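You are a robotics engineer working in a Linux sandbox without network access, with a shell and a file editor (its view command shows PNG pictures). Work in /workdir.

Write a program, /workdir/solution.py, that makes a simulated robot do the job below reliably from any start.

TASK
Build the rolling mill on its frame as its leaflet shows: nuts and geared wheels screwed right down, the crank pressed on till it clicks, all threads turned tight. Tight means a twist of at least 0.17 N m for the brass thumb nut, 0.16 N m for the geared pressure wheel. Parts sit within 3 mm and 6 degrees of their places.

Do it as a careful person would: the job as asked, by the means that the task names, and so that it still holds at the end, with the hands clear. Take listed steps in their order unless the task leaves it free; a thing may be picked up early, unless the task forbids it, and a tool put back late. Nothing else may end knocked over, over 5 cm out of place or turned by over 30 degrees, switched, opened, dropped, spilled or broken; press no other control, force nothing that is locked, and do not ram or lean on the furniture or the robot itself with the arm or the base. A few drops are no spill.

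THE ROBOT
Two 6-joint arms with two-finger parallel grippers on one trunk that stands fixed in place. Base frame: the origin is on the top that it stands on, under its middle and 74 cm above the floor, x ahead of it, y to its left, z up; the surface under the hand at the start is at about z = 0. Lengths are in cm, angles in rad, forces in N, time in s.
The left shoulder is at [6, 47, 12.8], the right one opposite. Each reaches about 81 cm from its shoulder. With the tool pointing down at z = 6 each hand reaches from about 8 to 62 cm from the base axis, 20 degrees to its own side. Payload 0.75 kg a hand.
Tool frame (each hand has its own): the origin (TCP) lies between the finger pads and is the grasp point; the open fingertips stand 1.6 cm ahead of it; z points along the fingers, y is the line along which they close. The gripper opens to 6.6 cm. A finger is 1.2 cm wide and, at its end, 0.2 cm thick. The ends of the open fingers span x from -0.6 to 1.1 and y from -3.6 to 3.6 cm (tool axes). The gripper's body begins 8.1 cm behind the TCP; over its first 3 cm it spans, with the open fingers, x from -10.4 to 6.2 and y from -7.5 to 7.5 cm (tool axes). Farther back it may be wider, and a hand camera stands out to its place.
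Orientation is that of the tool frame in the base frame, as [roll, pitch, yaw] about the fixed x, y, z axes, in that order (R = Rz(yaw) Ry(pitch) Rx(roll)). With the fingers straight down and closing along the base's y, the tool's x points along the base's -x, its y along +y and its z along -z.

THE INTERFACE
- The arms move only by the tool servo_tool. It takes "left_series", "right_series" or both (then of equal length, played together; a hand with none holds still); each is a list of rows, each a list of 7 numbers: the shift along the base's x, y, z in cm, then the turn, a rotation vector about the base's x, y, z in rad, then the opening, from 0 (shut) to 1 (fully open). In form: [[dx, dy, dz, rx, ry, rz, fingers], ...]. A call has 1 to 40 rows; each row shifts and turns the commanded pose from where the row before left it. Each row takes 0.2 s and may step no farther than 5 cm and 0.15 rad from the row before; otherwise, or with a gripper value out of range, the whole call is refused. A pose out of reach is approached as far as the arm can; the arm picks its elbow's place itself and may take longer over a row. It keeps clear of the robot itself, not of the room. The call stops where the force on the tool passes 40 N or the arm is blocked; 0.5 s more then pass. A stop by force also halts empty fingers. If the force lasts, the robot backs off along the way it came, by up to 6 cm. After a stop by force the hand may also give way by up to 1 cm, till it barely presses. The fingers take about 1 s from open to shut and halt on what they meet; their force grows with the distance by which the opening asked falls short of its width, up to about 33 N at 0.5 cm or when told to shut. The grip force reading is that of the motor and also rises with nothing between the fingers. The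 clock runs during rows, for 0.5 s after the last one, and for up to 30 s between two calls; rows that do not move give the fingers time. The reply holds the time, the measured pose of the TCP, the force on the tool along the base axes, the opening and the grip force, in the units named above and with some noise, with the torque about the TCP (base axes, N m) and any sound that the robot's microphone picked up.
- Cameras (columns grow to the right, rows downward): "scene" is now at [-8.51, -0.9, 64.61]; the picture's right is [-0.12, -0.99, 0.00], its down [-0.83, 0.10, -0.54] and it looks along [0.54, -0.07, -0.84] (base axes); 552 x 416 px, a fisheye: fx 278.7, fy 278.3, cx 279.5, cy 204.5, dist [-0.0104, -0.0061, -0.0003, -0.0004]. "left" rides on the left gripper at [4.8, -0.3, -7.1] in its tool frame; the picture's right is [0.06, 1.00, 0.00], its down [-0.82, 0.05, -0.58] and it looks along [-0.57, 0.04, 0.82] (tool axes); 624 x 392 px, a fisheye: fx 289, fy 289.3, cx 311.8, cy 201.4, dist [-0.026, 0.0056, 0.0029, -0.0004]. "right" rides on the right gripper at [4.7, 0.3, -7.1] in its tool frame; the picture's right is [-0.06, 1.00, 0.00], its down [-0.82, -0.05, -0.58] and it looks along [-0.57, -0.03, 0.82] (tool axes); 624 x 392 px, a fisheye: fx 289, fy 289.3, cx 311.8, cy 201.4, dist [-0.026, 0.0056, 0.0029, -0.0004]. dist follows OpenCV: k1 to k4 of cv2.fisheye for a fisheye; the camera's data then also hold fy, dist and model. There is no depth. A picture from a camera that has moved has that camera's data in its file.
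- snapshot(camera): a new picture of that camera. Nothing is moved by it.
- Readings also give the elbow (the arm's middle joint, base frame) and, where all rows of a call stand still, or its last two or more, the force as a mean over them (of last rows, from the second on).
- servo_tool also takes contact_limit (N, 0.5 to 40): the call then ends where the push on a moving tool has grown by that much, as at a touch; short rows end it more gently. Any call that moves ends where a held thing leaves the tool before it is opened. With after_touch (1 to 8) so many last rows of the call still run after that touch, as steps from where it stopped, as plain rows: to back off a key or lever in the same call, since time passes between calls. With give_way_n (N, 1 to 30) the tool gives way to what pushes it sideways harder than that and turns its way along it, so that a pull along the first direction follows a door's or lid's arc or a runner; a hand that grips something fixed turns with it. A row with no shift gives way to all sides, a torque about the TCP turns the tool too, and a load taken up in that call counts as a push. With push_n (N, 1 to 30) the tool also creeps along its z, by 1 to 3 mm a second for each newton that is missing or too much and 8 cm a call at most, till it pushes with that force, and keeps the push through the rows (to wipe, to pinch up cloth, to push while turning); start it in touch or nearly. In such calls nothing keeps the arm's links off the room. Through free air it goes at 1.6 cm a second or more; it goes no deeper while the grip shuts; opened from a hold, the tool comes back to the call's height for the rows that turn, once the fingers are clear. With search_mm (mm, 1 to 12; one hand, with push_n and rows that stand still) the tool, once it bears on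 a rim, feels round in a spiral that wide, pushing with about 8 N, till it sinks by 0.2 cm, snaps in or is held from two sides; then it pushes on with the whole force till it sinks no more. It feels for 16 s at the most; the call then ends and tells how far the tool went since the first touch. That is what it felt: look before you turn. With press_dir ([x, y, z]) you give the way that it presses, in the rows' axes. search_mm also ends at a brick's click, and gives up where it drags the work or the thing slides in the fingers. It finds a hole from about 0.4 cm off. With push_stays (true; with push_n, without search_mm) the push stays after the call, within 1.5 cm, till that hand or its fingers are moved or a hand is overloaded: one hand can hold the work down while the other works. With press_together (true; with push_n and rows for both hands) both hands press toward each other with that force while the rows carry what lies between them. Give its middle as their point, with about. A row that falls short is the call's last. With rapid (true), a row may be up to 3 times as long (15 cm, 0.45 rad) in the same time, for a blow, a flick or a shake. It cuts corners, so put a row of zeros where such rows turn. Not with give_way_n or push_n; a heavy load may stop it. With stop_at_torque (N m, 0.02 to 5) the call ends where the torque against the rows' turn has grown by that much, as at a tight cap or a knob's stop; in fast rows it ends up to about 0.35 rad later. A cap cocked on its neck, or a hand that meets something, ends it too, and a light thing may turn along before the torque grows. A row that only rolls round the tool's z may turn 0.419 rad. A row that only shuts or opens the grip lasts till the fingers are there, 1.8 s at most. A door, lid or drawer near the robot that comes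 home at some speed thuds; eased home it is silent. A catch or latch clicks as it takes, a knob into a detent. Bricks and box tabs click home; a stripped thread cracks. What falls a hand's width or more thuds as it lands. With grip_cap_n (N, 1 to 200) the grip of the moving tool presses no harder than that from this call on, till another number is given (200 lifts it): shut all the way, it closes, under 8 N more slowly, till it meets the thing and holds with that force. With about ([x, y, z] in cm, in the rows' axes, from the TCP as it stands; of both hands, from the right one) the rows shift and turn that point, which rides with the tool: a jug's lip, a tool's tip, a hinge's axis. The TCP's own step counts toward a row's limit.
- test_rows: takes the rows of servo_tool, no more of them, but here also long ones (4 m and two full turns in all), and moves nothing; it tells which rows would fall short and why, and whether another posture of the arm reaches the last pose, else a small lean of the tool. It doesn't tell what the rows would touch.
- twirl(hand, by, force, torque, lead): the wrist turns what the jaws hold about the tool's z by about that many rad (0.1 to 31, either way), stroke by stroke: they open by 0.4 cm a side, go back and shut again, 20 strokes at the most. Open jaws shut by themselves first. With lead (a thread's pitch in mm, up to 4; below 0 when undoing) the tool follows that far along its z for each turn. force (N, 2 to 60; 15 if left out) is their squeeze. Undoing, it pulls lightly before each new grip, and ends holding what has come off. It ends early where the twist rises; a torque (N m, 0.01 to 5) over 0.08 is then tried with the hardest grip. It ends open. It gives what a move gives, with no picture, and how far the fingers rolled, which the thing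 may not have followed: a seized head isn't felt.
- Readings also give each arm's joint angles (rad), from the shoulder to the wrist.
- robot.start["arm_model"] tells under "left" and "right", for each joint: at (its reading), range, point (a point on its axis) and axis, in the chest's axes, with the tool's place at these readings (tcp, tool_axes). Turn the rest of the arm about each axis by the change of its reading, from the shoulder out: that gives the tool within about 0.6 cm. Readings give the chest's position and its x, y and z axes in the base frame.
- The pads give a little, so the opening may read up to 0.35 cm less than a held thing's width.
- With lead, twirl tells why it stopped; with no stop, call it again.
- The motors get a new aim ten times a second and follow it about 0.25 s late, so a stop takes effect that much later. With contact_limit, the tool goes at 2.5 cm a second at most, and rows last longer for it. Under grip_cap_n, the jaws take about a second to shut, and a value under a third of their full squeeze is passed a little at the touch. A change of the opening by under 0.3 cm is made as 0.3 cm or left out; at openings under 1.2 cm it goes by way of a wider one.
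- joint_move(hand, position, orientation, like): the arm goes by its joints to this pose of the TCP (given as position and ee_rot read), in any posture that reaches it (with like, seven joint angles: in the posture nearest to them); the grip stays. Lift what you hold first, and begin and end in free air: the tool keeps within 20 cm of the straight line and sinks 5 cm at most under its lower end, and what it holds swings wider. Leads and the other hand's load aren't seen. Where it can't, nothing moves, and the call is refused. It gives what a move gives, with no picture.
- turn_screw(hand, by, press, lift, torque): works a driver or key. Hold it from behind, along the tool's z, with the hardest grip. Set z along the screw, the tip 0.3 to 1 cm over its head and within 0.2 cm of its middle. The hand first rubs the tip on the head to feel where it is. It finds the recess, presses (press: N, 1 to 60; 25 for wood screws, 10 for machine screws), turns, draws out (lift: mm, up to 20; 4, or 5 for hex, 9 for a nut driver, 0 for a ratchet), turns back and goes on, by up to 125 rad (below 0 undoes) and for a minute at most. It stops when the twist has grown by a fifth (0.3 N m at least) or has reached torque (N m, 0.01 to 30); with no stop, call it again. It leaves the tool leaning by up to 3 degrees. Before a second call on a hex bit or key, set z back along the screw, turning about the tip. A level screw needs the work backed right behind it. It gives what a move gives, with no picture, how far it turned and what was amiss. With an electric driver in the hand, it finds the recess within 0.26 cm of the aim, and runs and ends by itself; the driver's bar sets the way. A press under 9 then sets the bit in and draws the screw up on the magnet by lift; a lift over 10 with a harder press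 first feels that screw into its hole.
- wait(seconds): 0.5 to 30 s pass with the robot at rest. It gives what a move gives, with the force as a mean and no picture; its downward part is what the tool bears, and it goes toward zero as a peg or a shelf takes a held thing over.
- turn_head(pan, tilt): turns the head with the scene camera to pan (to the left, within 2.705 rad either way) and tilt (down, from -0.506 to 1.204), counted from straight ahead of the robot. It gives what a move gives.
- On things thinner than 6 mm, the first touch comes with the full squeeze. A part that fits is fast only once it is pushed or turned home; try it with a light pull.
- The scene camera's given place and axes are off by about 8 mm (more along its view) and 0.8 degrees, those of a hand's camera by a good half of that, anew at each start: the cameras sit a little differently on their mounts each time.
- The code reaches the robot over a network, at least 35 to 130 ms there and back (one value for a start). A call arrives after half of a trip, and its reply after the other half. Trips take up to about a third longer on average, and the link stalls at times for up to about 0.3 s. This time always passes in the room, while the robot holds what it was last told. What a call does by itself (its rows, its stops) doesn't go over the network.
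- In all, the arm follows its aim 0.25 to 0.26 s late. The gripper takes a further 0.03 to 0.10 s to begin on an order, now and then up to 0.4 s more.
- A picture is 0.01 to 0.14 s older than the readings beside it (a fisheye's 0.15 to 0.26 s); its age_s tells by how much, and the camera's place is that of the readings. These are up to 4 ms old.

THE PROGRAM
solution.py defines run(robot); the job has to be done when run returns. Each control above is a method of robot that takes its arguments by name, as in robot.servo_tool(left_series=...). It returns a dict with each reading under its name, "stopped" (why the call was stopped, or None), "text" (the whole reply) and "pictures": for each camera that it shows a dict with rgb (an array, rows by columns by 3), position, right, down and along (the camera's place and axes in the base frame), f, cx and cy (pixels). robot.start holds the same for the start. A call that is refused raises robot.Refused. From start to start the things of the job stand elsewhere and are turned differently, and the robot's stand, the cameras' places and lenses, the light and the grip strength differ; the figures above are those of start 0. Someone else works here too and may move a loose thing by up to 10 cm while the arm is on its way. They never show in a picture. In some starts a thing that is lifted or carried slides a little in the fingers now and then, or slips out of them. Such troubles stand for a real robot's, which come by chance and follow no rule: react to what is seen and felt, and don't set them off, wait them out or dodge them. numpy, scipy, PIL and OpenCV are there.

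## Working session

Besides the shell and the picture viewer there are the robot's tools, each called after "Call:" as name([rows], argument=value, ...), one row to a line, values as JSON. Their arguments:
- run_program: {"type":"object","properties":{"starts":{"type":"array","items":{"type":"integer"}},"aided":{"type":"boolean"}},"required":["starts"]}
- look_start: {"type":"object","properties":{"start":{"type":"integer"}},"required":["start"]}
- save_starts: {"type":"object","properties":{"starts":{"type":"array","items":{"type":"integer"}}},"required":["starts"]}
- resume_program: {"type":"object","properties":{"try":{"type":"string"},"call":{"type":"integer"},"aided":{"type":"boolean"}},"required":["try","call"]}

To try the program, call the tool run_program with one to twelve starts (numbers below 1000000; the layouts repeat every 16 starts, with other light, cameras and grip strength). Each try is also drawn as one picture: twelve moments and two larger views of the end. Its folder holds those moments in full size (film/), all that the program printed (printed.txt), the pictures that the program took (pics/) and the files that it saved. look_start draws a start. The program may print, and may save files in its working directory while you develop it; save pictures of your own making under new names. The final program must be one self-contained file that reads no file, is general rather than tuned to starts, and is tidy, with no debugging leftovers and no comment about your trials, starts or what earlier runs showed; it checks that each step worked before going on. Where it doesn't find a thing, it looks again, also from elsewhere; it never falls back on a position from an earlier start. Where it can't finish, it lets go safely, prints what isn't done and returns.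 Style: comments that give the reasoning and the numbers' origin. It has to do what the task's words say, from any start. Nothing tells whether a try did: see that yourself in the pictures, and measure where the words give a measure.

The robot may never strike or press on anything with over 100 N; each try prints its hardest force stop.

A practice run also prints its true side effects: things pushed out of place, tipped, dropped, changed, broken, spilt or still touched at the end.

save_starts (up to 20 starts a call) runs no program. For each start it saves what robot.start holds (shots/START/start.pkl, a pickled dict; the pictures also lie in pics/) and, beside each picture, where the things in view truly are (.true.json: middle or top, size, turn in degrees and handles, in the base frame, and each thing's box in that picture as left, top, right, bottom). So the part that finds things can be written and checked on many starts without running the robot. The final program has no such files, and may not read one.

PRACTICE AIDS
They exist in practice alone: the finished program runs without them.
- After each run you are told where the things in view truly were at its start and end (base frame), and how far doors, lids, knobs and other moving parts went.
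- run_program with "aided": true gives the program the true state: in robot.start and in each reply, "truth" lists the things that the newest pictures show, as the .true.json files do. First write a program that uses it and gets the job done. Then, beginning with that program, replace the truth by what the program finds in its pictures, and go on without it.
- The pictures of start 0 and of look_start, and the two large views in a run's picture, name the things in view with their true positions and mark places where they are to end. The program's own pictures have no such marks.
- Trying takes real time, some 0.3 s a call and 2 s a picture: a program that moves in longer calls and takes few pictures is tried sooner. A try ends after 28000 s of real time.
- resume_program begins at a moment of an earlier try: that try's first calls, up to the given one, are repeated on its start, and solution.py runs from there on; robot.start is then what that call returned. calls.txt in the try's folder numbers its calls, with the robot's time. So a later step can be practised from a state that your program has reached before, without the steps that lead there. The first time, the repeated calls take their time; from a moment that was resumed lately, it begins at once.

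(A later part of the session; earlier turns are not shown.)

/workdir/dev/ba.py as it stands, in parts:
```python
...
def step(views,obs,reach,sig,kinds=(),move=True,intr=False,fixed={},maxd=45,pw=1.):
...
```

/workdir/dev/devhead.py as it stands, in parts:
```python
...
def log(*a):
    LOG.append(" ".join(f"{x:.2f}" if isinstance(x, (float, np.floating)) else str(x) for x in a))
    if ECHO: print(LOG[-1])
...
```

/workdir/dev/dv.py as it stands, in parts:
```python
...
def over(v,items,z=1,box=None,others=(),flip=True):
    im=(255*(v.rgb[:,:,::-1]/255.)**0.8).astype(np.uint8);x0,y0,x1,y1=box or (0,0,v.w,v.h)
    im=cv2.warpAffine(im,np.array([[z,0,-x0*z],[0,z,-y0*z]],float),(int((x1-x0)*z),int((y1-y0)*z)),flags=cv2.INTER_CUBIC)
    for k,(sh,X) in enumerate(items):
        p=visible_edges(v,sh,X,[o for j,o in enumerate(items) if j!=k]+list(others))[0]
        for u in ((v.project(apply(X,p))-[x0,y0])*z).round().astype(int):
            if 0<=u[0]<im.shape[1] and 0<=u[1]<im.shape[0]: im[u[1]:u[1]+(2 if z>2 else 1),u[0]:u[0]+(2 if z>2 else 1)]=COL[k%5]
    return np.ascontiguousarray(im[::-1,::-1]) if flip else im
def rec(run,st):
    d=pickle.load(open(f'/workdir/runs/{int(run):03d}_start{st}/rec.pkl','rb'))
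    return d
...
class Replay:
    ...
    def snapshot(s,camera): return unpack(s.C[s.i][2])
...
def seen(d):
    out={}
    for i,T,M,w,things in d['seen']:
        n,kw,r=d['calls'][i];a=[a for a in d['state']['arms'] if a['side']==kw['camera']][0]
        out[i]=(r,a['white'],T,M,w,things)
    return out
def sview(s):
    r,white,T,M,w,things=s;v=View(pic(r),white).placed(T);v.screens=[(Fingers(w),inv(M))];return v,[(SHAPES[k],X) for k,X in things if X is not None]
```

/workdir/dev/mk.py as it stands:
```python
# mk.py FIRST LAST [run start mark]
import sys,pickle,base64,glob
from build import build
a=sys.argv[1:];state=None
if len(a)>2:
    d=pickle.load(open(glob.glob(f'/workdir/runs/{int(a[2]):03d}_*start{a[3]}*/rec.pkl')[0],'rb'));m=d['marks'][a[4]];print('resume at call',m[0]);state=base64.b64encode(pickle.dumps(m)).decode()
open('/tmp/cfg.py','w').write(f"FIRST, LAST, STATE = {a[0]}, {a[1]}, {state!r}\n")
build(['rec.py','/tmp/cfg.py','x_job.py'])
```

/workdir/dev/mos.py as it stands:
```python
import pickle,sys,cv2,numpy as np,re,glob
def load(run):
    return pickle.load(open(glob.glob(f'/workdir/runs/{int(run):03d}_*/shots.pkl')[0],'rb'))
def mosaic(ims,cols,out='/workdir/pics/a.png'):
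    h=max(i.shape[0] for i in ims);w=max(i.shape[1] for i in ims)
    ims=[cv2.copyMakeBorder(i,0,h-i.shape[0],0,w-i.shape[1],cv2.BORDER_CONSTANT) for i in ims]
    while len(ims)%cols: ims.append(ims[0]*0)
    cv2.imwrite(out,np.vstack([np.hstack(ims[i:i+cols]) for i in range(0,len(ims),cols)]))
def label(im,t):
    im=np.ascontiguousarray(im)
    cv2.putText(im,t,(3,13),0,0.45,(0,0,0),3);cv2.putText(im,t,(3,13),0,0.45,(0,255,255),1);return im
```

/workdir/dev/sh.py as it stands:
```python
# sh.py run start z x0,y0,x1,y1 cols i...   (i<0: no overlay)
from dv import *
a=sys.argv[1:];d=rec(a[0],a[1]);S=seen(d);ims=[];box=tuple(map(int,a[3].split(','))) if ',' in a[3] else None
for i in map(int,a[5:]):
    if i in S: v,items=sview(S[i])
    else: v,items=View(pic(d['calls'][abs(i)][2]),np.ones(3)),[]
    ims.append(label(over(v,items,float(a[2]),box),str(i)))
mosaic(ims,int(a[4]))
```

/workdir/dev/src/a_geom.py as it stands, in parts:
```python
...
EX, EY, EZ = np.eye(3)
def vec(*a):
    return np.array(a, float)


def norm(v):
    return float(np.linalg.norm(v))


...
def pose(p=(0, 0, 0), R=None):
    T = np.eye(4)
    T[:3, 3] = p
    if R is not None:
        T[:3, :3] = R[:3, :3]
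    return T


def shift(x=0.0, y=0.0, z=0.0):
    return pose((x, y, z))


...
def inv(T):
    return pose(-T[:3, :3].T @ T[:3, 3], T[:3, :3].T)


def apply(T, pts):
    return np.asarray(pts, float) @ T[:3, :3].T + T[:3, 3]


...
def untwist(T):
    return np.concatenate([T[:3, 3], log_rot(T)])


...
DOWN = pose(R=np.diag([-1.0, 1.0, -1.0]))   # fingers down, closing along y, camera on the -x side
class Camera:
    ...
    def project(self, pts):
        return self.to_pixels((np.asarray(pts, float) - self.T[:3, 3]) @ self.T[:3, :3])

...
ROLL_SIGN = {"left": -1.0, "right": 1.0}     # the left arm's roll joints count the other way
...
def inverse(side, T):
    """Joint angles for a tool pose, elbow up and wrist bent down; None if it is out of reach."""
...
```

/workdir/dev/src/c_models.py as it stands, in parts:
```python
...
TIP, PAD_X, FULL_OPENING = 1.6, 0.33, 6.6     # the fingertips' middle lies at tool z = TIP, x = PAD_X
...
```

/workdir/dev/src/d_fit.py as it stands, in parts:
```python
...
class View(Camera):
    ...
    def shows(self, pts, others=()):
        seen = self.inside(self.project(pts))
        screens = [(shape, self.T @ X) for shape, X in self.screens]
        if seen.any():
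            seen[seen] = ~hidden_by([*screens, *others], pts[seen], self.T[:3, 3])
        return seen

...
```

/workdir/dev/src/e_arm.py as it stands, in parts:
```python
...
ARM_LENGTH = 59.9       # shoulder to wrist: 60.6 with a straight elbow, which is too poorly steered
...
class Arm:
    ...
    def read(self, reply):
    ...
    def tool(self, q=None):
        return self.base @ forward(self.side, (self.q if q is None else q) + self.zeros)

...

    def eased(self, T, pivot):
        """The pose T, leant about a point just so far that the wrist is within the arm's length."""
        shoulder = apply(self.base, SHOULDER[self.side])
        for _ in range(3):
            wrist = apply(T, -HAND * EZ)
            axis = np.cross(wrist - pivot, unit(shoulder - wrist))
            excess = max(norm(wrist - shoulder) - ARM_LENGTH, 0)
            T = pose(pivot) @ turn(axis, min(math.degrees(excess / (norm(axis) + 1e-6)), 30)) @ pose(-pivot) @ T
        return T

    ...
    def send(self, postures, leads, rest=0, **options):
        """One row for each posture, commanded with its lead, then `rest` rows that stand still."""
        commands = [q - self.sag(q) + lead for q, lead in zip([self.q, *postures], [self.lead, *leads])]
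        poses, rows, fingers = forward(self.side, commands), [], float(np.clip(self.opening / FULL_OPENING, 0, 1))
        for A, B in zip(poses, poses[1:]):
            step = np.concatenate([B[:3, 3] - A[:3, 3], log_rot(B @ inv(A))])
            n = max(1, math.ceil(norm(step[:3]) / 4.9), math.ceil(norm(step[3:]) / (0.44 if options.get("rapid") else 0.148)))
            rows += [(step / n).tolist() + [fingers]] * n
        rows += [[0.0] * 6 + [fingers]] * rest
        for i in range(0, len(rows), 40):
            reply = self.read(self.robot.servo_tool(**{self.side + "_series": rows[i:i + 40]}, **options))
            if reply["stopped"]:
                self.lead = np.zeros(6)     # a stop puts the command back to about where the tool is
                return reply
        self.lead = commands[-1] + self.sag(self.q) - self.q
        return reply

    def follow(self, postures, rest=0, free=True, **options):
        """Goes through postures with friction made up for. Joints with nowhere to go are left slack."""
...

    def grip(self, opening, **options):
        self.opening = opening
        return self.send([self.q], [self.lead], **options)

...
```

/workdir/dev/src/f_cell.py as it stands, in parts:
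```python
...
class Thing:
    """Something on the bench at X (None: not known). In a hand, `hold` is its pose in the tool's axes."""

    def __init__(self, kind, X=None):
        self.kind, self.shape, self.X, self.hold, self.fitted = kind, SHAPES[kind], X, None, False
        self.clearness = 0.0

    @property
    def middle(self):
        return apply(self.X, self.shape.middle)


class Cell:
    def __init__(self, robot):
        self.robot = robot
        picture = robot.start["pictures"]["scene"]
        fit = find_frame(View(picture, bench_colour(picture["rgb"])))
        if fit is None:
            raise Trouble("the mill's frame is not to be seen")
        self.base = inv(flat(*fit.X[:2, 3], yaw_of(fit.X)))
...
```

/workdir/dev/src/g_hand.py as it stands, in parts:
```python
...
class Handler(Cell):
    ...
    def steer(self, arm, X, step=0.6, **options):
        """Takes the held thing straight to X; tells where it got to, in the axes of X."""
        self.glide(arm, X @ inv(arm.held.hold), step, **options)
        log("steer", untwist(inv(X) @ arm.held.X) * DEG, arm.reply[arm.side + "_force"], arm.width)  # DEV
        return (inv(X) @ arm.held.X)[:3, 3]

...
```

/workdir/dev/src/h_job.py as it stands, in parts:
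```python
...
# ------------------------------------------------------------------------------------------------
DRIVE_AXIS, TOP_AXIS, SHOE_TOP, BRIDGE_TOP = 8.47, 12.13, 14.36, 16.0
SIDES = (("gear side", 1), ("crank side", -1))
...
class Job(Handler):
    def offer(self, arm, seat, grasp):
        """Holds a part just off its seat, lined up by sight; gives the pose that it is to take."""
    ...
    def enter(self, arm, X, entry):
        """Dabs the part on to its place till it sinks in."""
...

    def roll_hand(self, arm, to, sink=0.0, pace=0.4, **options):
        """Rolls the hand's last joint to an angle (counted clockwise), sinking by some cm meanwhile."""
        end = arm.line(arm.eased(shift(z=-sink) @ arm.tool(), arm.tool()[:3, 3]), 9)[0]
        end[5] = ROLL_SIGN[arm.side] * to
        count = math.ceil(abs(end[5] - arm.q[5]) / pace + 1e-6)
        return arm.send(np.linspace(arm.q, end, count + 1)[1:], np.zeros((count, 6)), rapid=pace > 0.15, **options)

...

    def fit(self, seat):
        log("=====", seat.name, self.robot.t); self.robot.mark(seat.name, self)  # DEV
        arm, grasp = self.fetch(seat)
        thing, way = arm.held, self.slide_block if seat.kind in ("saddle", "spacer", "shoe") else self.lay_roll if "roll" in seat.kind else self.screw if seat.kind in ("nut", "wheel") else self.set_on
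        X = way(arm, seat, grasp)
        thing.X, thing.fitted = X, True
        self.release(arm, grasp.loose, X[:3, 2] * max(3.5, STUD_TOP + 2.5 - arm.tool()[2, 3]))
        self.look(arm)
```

Call:
resume_program(try="012_start0", call=248, aided=true)

```text
start 0: the program ran to its end; ended at 1116 s after 117 calls; force stops 0; side effects: none; picture: runs/013_start0/film.png
truly, at the start (base frame, cm): bronze bearing saddle middle [6.3, 12.7, 1.2], turned -110.0 degrees; bronze bearing saddle middle [56.0, 28.7, 1.2], turned -128.0 degrees; long drive roll middle [20.3, 29.7, 2.8], turned -8.0 degrees; white bearing spacer middle [40.0, 34.7, 1.8], turned 79.0 degrees; white bearing spacer middle [42.7, 26.2, 1.8], turned 136.0 degrees; short top roll middle [27.0, 29.8, 2.8], turned -8.0 degrees; black bearing shoe middle [34.4, -15.0, 1.2], turned 113.0 degrees; black bearing shoe middle [35.0, 17.3, 1.2], turned -120.0 degrees; mill bridge middle [45.2, 6.8, 2.4], turned 79.0 degrees; pinion tee handle middle [47.4, -13.8, 6.5], turned 88.0 degrees; gear guard middle [14.4, 6.4, 6.7], turned 83.0 degrees; feed guide middle [11.7, -4.5, 4.8], turned -103.0 degrees; brass thumb nut middle [27.3, -13.1, 0.7], turned -122.0 degrees; geared pressure wheel middle [42.8, -4.5, 3.0], turned -173.0 degrees; brass thumb nut middle [18.5, -6.8, 0.7], turned 69.0 degrees; geared pressure wheel middle [55.1, -23.8, 3.0], turned 93.0 degrees
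truly, at the end (base frame, cm): bronze bearing saddle middle [32.0, -1.1, 7.4], turned -90.0 degrees; long drive roll middle [32.0, 2.8, 8.5], turned 0.0 degrees; white bearing spacer middle [32.0, 7.2, 10.3], turned 90.0 degrees; white bearing spacer middle [32.0, -1.1, 10.3], turned 90.0 degrees; short top roll middle [32.0, 3.6, 12.1], turned 0.0 degrees; black bearing shoe middle [32.0, -1.2, 13.3], turned 90.0 degrees; black bearing shoe middle [32.0, 7.1, 13.3], turned -90.0 degrees; mill bridge middle [32.0, 3.1, 17.4], turned 90.0 degrees; pinion tee handle middle [47.4, -13.8, 6.5], turned 88.0 degrees; gear guard middle [32.1, 10.7, 7.9], turned -90.0 degrees; feed guide middle [27.4, 3.0, 6.0], turned -90.0 degrees; brass thumb nut middle [34.7, -1.1, 17.5], turned 54.0 degrees; geared pressure wheel middle [32.0, 7.2, 18.1], turned 83.0 degrees; brass thumb nut middle [29.3, 7.1, 17.4], turned 176.0 degrees; geared pressure wheel middle [55.1, -23.8, 3.0], turned 93.0 degrees; mill crank middle [38.5, -21.3, 2.9], turned 16.0 degrees
sim 1116.2 real 598 cpu 14 calls 118 pics 50 at 11:05:19
```

```bash
cd /workdir/dev; ./lg 13 0 "== gear side nut" "^locate\|^pick\|^held\|^lifted" 90
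```

```text
===== gear side nut 0
fetch gear side nut left lean 0 [-13.47 -9.79 . ] relay False
grip 2.02 2.27 33.00
 held alternatives .41 .41 .41 .41
steer [-.09 .06 .08 .07 .02 .15] [2.6, -3.4, 2.4] 2.02
offer [ .02 .02 .21 .01 -.03 .34]
steer [-.05 .08 .46 -.37 .57 .08] [1.2, -1.3, 9.3] 2.02
on 417.90 [-.17 -.01 2.9 ] 1.06 2.02 [1.2, -1.3, 9.3] .08 [([29.3, 7.1, 17.5], 159.0, 0)]
hold [-.06 -.01 1.89]
#15 twirl t=485.4 the grip shut on nothing | fingers rolled: 5.498 / strokes: 3 / stopped: the grip shut on nothing
twirled 485.40 [-.12 -.21 1.88] -3.04 2.58 [1.7, -4.1, 1.1] -.05 [([29.3, 7.1, 17.4], -143.0, 0)]
centred 486.50 [-.07 -.03 1.92] -3.05 2.58 [-4.0, 5.5, -.7] .06 [([29.3, 7.1, 17.4], -143.0, 0)]
#19 twirl t=552.3 the grip shut on nothing | fingers rolled: 2.793 / strokes: 2 / stopped: the grip shut on nothing
twirled 552.30 [-1.97 -1.98 1.57] -.93 .00 [.2, -1.9, 1.6] -.02 [([29.3, 7.1, 17.4], 131.0, 0)]
centred 554.10 [-2.11 -1.59 1.47] -1.00 .00 [-.3, -17.8, -1.3] -.12 [([29.3, 7.1, 17.4], 120.0, 0)]
#23 twirl t=556.3 the jaws are shut, and hold nothing | fingers rolled: .0 / strokes: 0 / stopped: the jaws are shut, and hold nothing
twirled 556.30 [-2.16 -1.42 1.79] -.99 .00 [-4.3, -8.0, 3.0] -.04 [([29.3, 7.1, 17.4], 118.0, 0)]
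centred 558.10 [-2.13 -1.35 1.81] -1.04 .00 [-9.3, -14.9, -.3] -.02 [([29.3, 7.1, 17.4], 119.0, 0)]
#27 twirl t=560.2 the jaws are shut, and hold nothing | fingers rolled: .0 / strokes: 0 / stopped: the jaws are shut, and hold nothing
twirled 560.20 [-2.09 -1.41 1.82] -1.01 .00 [-5.4, -14.4, 3.0] -.12 [([29.3, 7.1, 17.4], 121.0, 0)]
centred 562.10 [-2.1 -1.36 1.81] -1.05 .00 [-16.0, -10.9, -9.8] -.13 [([29.3, 7.1, 17.4], 121.0, 0)]
===== crank side nut 565.10
fetch crank side nut right lean 0 [ -4.63 -16.12 -.05] relay False
grip 2.18 2.27 32.80
steer [-.13 -.35 -.27 .32 -.27 .3 ] [-3.3, -5.0, -2.4] 2.16
offer [-.13 -.32 -.25 -.05 -.16 .3 ]
steer [ .14 .12 -.25 1.08 -.81 -.03] [.3, .6, .4] 2.16
offer [ .11 .07 -.23 .91 -.74 .05]
steer [-.04 -.05 .22 .25 -.12 .07] [3.2, 5.7, 10.2] 2.16
on 588.00 [-.12 -.21 2.76] -.03 2.16 [3.2, 5.7, 10.2] -.02 [([34.7, -1.1, 17.5], -124.0, 0)]
hold [-.16 .02 1.99]
#51 twirl t=637.0 the force on the tool changed by as much as was asked
twirled 637.00 [.03 .08 1.63] 2.44 6.58 [1.9, 2.7, 2.3] .01 [([34.7, -1.1, 17.5], 66.0, 0)]
centred 638.10 [-.02 -.11 1.8 ] 2.44 6.58 [4.3, 6.2, 1.2] .06 [([34.7, -1.1, 17.5], 66.0, 0)]
#55 twirl t=705.2 None | fingers rolled: .262 / strokes: 3
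twirled 705.20 [-.08 -.18 1.79] 3.05 6.55 [1.9, 3.1, .1] .00 [([34.7, -1.1, 17.5], 65.0, 0)]
centred 706.20 [-.12 .07 1.86] 3.05 6.55 [-4.7, -9.0, -3.3] .04 [([34.7, -1.1, 17.5], 65.0, 0)]
#59 twirl t=734.2 the arm has no room for the strokes | fingers rolled: .052 / strokes: 3 / stopped: the arm has no room for the strokes
twirled 734.20 [-.04 -.06 1.99] 3.06 2.24 [.5, 2.4, -.4] -.07 [([34.7, -1.1, 17.5], 64.0, 0)]
centred 735.70 [ .01 -.04 1.81] 3.06 2.27 [3.6, 8.6, 1.1] -.03 [([34.7, -1.1, 17.5], 64.0, 0)]
#63 twirl t=792.5 the grip shut on nothing | fingers rolled: .175 / strokes: 3 / stopped: the grip shut on nothing
twirled 792.50 [ 1.75 -1.94 .86] 1.95 .00 [2.7, 1.3, 2.0] -.03 [([34.7, -1.1, 17.5], 133.0, 0)]
centred 794.40 [ 1.74 -1.92 .88] 1.99 .00 [-9.3, -23.7, -7.3] .19 [([34.7, -1.1, 17.5], 134.0, 0)]
===== gear side wheel 797.10
fetch gear side wheel right lean 0 [10.78 -7.55 .05] relay [-19.62 -2.45 . ]
grip 5.18 5.66 32.80
steer [-.01 -.15 -.07 .15 -.16 -.46] [.2, 1.2, .7] 5.18
steer [ .15 -.06 .3 -.34 -.27 .04] [-.4, -2.6, 6.9] 5.18
fetch gear side wheel left lean 0 [-19.57 -2.31 .1 ] relay False
grip 5.15 5.66 33.20
steer [-.04 .04 -.11 .01 .21 -.17] [4.2, -8.0, 1.3] 5.15
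offer [-.05 -.03 -.15 -.12 .17 -.19]
steer [-.09 -.04 .64 -.19 .69 -.04] [5.0, -6.6, 4.3] 5.15
on 851.70 [ .04 -. 7.25] -.05 5.15 [5.0, -6.6, 4.3] -.06 [([32.1, 7.1, 19.2], -49.0, 1)]
hold [ .01 -. 5.42]
#99 twirl t=912.8 None | fingers rolled: 3.91 / strokes: 5
twirled 912.80 [-.04 -.22 4.9 ] -3.06 6.58 [3.0, -3.7, .7] .01 [([32.0, 7.1, 18.1], 89.0, 0)]
#101 servo_tool t=914.0 None | left hand out of reach, approached as far as the arm can: row 3 (row 3: joint 6 at its end (1 is at the shoulder); short by .6 cm and .017 rad)
centred 914.00 [-.18 . 5.94] -3.06 6.58 [-1.3, .7, -3.1] .03 [([32.0, 7.1, 18.1], 89.0, 0)]
#103 twirl t=989.1 the grip shut on nothing | fingers rolled: .035 / strokes: 3 / stopped: the grip shut on nothing
twirled 989.10 [-.35 -.06 3.35] -3.06 5.04 [-.8, 1.9, 1.4] .00 [([32.0, 7.0, 18.1], 88.0, 0)]
centred 991.90 [ .02 -.13 6.04] -3.06 5.10 [-3.9, 5.4, -8.0] .03 [([32.0, 7.1, 18.4], 87.0, 2)]
#107 twirl t=1052.8 None | fingers rolled: .052 / strokes: 3
twirled 1052.80 [-.18 -.36 4.57] -3.06 6.61 [3.7, -4.5, .7] -.03 [([31.9, 7.1, 18.1], 86.0, 0)]
#109 servo_tool t=1053.9 None | left hand out of reach, approached as far as the arm can: row 2 (row 2: joint 6 at its end (1 is at the shoulder); short by .6 cm and .017 rad)
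centred 1053.90 [-.31 -.21 5.37] -3.06 6.61 [-.1, .9, -2.4] .02 [([31.9, 7.1, 18.1], 86.0, 0)]
#111 twirl t=1112.1 the arm has no room for the strokes | fingers rolled: .052 / strokes: 3 / stopped: the arm has no room for the strokes
twirled 1112.10 [ .04 -.18 3.8 ] -3.06 4.62 [1.5, .6, .7] -.02 [([31.9, 7.1, 18.1], 84.0, 0)]
#113 servo_tool t=1113.6 None | left hand out of reach, approached as far as the arm can: row 4 (row 4: joint 6 at its end (1 is at the shoulder); short by .6 cm and .017 rad)
centred 1113.60 [-.03 -.11 5.39] -3.06 4.87 [.2, 1.1, -10.9] .04 [([31.9, 7.1, 18.4], 84.0, 1)]
```

```bash
cd /workdir; ls runs/013_start0 runs/013_start0/film; ls runs | tr '\n' ' '; cd dev; grep -n "snap" ../runs/013_start0/log.txt | awk '{printf "%s %s | ", $1,$3}' | cut -c1-1500
```

```text
runs/013_start0:
calls.txt
film
film.png
log.txt
pics
printed.txt
rec.pkl
solution.py

runs/013_start0/film:
00_0s.png
01_26s.png
02_69s.png
03_114s.png
04_147s.png
05_190s.png
06_238s.png
07_295s.png
08_367s.png
09_637s.png
10_913s.png
11_1116s.png
002_start1 003_start0 004_start0 005_start0 006_start0 007_start0 007_start14 007_start3 007_start4 008_start1 008_start2 008_start5 009_start0 009_start1 009_start2 009_start3 009_start4 009_start5 009_start6 009_start7 010_start0 010_start2 011_start2 012_start0 012_start3 012_start4 013_start0 6:#2 left | 9:#4 left | 15:#8 left | 19:#10 left | 24:#12 left | 29:#14 left | 33:#16 left | 35:#18 left | 38:#20 left | 40:#22 left | 43:#24 left | 45:#26 left | 48:#28 left | 50:#30 left | 52:#33 left | 59:#36 right | 62:#38 right | 68:#42 right | 72:#44 right | 76:#46 right | 81:#48 right | 86:#50 right | 90:#52 right | 92:#54 right | 95:#56 right | 97:#58 right | 100:#60 right | 102:#62 right | 105:#64 right | 107:#66 right | 109:#69 right |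 116:#71 right | 119:#73 right | 125:#77 right | 129:#79 right | 139:#86 left | 142:#88 left | 148:#92 left | 152:#94 left | 156:#96 left | 161:#98 left | 165:#100 left | 168:#102 left | 171:#104 left | 173:#106 left | 176:#108 left | 179:#110 left | 182:#112 left | 185:#114 left | 187:#117 left | 
```

View /workdir/runs/013_start0/film.png

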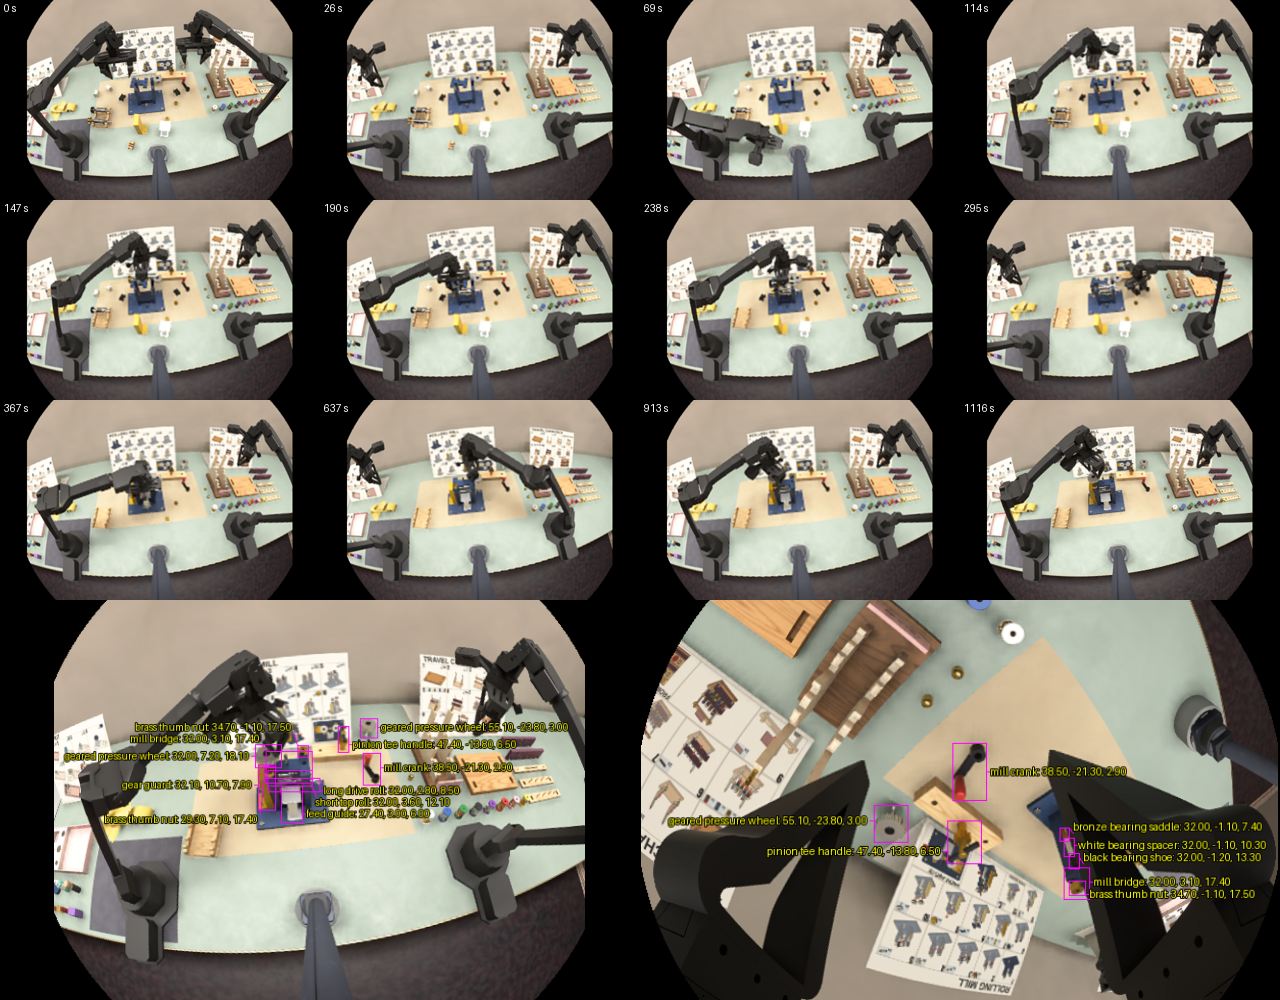

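```bash
cd /workdir/dev; python sh.py 13 0 1.6 110,60,510,392 2 -8 -42 -92 -117
```

```text
(no output)
```

View /workdir/pics/a.png

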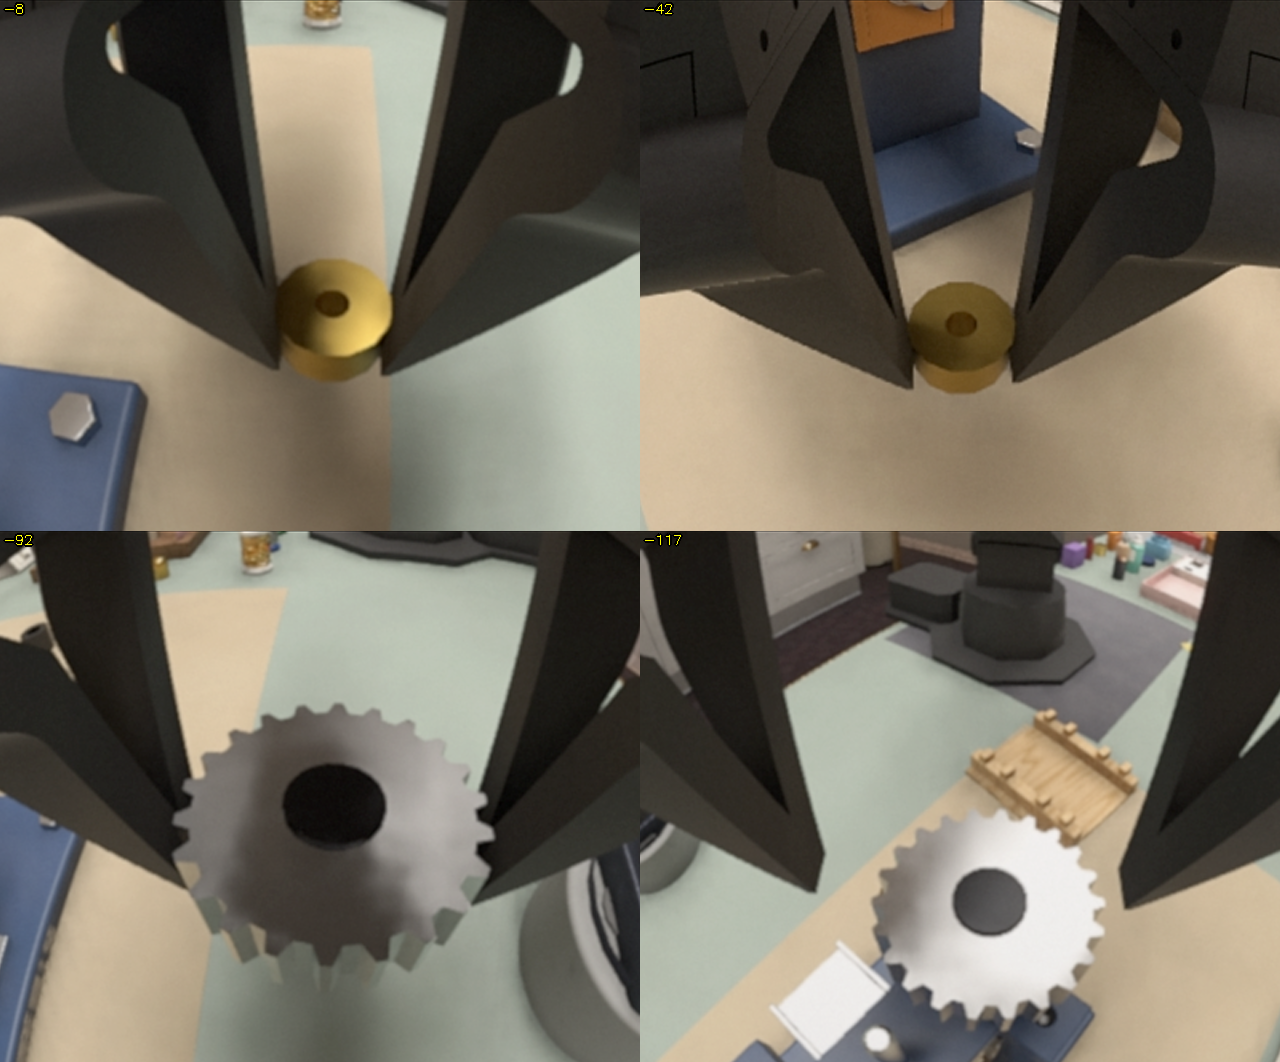

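```bash
cd /workdir/dev; cat > t28.py <<'E'
from dv import *
# crop round a point in the views that show it
a=sys.argv[1:];d=rec(a[0],a[1]);S=seen(d);p=vec(*map(float,a[2].split(',')));ims=[]
for i in (map(int,a[4:]) if a[4:] else S):
    v,items=sview(S[i])
    if not v.shows(p[None])[0]: continue
    u=v.project(p);far=norm(v.T[:3,3]-p);r=float(a[3])*289/far
    print(i,far,v.T[:3,3])
    ims.append(label(over(v,[],200/r,(u[0]-r,u[1]-r,u[0]+r,u[1]+r))[:399,:399],str(i)))
mosaic(ims[:6],3)
E
python t28.py 13 0 0,0,14 8
```

```text
10 16.98777047092487 [-7.8   4.28 28.47]
44 17.34033970028613 [-0.58 -8.86 28.9 ]
48 15.43968090062735 [-0.35 -8.54 26.86]
69 15.204866919146584 [-0.51  0.4  29.19]
94 19.190219779637506 [-2.61  8.46 31.02]
96 16.94740907998316 [-2.44  8.42 28.5 ]
117 16.964866185224487 [ 2.65 -0.11 30.76]
```

View /workdir/pics/a.png

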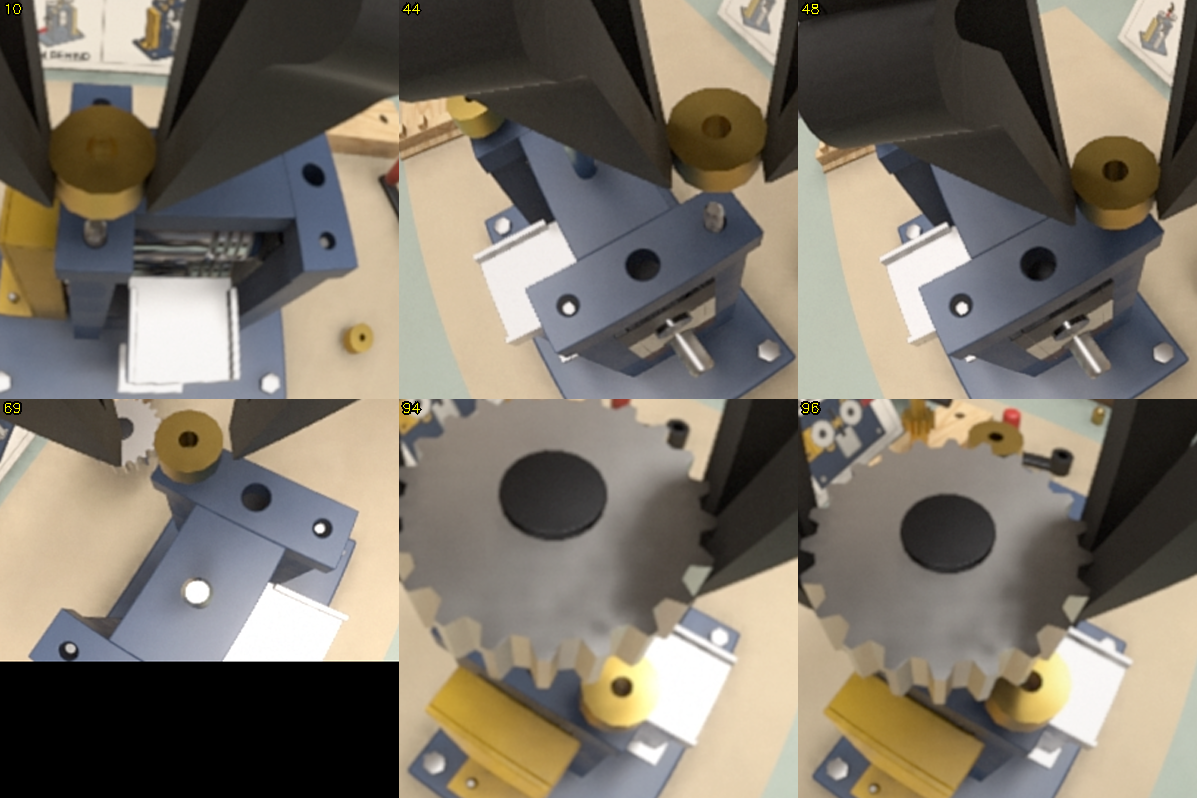

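```bash
cd /workdir/dev; grep -h "the commanded pose" ../runs/013_start0/log.txt | head -2 | cut -c1-500
python - <<'E'
import re
s=open('src/h_job.py').read()
a=s.index("    def roll_hand("); b=s.index("    def fit(self, seat)")
new='''    def tr(self, arm, X, kind, tag):  # DEV
        r = self.robot.snapshot(camera=arm.side)  # DEV
        log(tag, self.robot.t, apply(arm.tool(), TIP * EZ) - X[:3, 3], arm.roll, arm.width, arm.reply[arm.side + "_force"], arm.reply[arm.side + "_wrist_torque"][2], [(t["centre"][2], t["yaw"], t["tilt"]) for t in r.get("truth", []) if kind in t["name"] and norm(apply(self.base, t["centre"])[:2] - X[:2, 3]) < 3])  # DEV

    def take_hold(self, arm, tips, roll, grasp):
        """Lifts the open fingers off a nut or wheel, rolls the hand, and lowers them round it again."""
        def posture(up, roll):
            T = arm.eased(pose(tips + (up + TIP) * EZ) @ DOWN, tips + up * EZ, ARM_LENGTH - 0.6)
            q = inverse(arm.side, inv(arm.base) @ T) - arm.zeros
            return np.append(q[:5], ROLL_SIGN[arm.side] * roll)
        arm.grip(grasp.wide)
        arm.follow(np.linspace(arm.q, posture(2.2, arm.roll), 4)[1:])
        arm.spin(roll - arm.roll)
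        arm.follow([posture(up, roll) for up in (1.5, 0.8, 0.3, 0)], 1)

    def screw(self, arm, seat, grasp):
        thing = arm.held
        tr = lambda tag: self.tr(arm, X, seat.kind, tag)
        X = self.offer(arm, seat, grasp)
        if seat.kind == "wheel":
            self.enter(arm, X, seat.entry)
        self.steer(arm, X @ shift(z=0.35), 0.25, free=False)
        tr("on")
        log("hold", untwist(thing.hold)[:3])
        arm.spin(2.9 - arm.roll, 0.2); tr("first")
        z = thing.X[2, 3]
        self.steer(arm, shift(z=0.9) @ thing.X, 0.3, free=False); tr("pulled")
        self.steer(arm, shift(z=z - thing.X[2, 3]) @ thing.X, 0.3, free=False); tr("back")
        arm.held = None
        tips = X[:3, 3] + (0.45 if seat.kind == "nut" else 4.9) * EZ
        for k in range(10):
            self.take_hold(arm, tips, -2.9, grasp); tr("down")
            arm.grip(0, grip_cap_n=12 if seat.kind == "nut" else 8)
            r = arm.spin(5.8, stop_at_torque=0.08); tr("spun")
            if r["stopped"]:
                break
        self.take_hold(arm, tips, -1, grasp); tr("down")
        arm.grip(0, grip_cap_n=200)
        for k in range(14):
            arm.spin(0.04 if k < 8 else 0.15, 0.05); tr("tight")
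        arm.held = thing
        return X

'''
s=s[:a]+new+s[b:]
s=s.replace("14.36, 16.0","14.36, 16.2")
open('src/h_job.py','w').write(s)
s=open('src/e_arm.py').read()
s=s.replace("def eased(self, T, pivot):","def eased(self, T, pivot, length=ARM_LENGTH):").replace("norm(wrist - shoulder) - ARM_LENGTH, 0)","norm(wrist - shoulder) - length, 0)")
s=s.replace('''            n = max(1, math.ceil(norm(step[:3]) / 4.9), math.ceil(norm(step[3:]) / (0.44 if options.get("rapid") else 0.148)))
''','''            most = 0.415 if np.allclose(A[:3, 2:], B[:3, 2:]) else 0.148     # a pure roll may be longer
            n = max(1, math.ceil(norm(step[:3]) / 4.9), math.ceil(norm(step[3:]) / most))
''')
s=s.replace('''    def grip(self, opening''','''    @property
    def roll(self):
        """The last joint's angle (rad), counted clockwise as seen along the fingers."""
        return ROLL_SIGN[self.side] * self.q[5]

    def spin(self, angle, rate=0.4, **options):
        """Rolls the hand by an angle, `rate` rad to a row, while the other commands stay as they are."""
        end = self.q + ROLL_SIGN[self.side] * angle * np.eye(6)[5]
        postures = np.linspace(self.q, end, 2 + int(abs(angle) / rate))[1:]
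        return self.send(postures, [self.lead] * len(postures), **options)

    def grip(self, opening''')
open('src/e_arm.py','w').write(s)
E
python mk.py 11 14 12 0 "gear side nut"
```

```text
#51 twirl t=637.0 the force on the tool changed by as much as was asked; the commanded pose is now the measured one | stopped: the force on the tool changed by as much as was asked; the commanded pose is now the measured one / fingers rolled: 2.897 / strokes: 4
resume at call 248
1830 lines
```

Call:
resume_program(try="012_start0", call=248, aided=true)

```text
start 0: the program ran to its end; ended at 846 s after 332 calls; force stops 0; side effects: none; picture: runs/014_start0/film.png
truly, at the start (base frame, cm): bronze bearing saddle middle [6.3, 12.7, 1.2], turned -110.0 degrees; bronze bearing saddle middle [56.0, 28.7, 1.2], turned -128.0 degrees; long drive roll middle [20.3, 29.7, 2.8], turned -8.0 degrees; white bearing spacer middle [40.0, 34.7, 1.8], turned 79.0 degrees; white bearing spacer middle [42.7, 26.2, 1.8], turned 136.0 degrees; short top roll middle [27.0, 29.8, 2.8], turned -8.0 degrees; black bearing shoe middle [34.4, -15.0, 1.2], turned 113.0 degrees; black bearing shoe middle [35.0, 17.3, 1.2], turned -120.0 degrees; mill bridge middle [45.2, 6.8, 2.4], turned 79.0 degrees; pinion tee handle middle [47.4, -13.8, 6.5], turned 88.0 degrees; gear guard middle [14.4, 6.4, 6.7], turned 83.0 degrees; feed guide middle [11.7, -4.5, 4.8], turned -103.0 degrees; brass thumb nut middle [27.3, -13.1, 0.7], turned -122.0 degrees; geared pressure wheel middle [42.8, -4.5, 3.0], turned -173.0 degrees; brass thumb nut middle [18.5, -6.8, 0.7], turned 69.0 degrees; geared pressure wheel middle [55.1, -23.8, 3.0], turned 93.0 degrees
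truly, at the end (base frame, cm): bronze bearing saddle middle [32.0, -1.1, 7.4], turned -90.0 degrees; long drive roll middle [32.0, 2.8, 8.5], turned 0.0 degrees; white bearing spacer middle [32.0, -1.1, 10.3], turned 90.0 degrees; short top roll middle [32.0, 3.6, 12.1], turned 0.0 degrees; black bearing shoe middle [32.0, -1.2, 13.3], turned 90.0 degrees; black bearing shoe middle [32.0, 7.1, 13.3], turned -90.0 degrees; mill bridge middle [32.0, 3.0, 17.4], turned 90.0 degrees; pinion tee handle middle [47.4, -13.8, 6.5], turned 88.0 degrees; gear guard middle [32.1, 10.7, 7.9], turned -90.0 degrees; feed guide middle [27.4, 3.0, 6.0], turned -90.0 degrees; brass thumb nut middle [34.7, -1.1, 16.9], turned -155.0 degrees; geared pressure wheel middle [32.0, 7.1, 17.5], turned -109.0 degrees; brass thumb nut middle [29.3, 7.1, 16.9], turned -100.0 degrees; geared pressure wheel middle [55.1, -23.8, 3.0], turned 93.0 degrees; mill crank middle [38.5, -21.3, 2.9], turned 16.0 degrees; small acrylic sign middle [28.7, -43.5, 3.5], turned -90.0 degrees
sim 845.4 real 564 cpu 16 calls 333 pics 115 at 11:17:32
```

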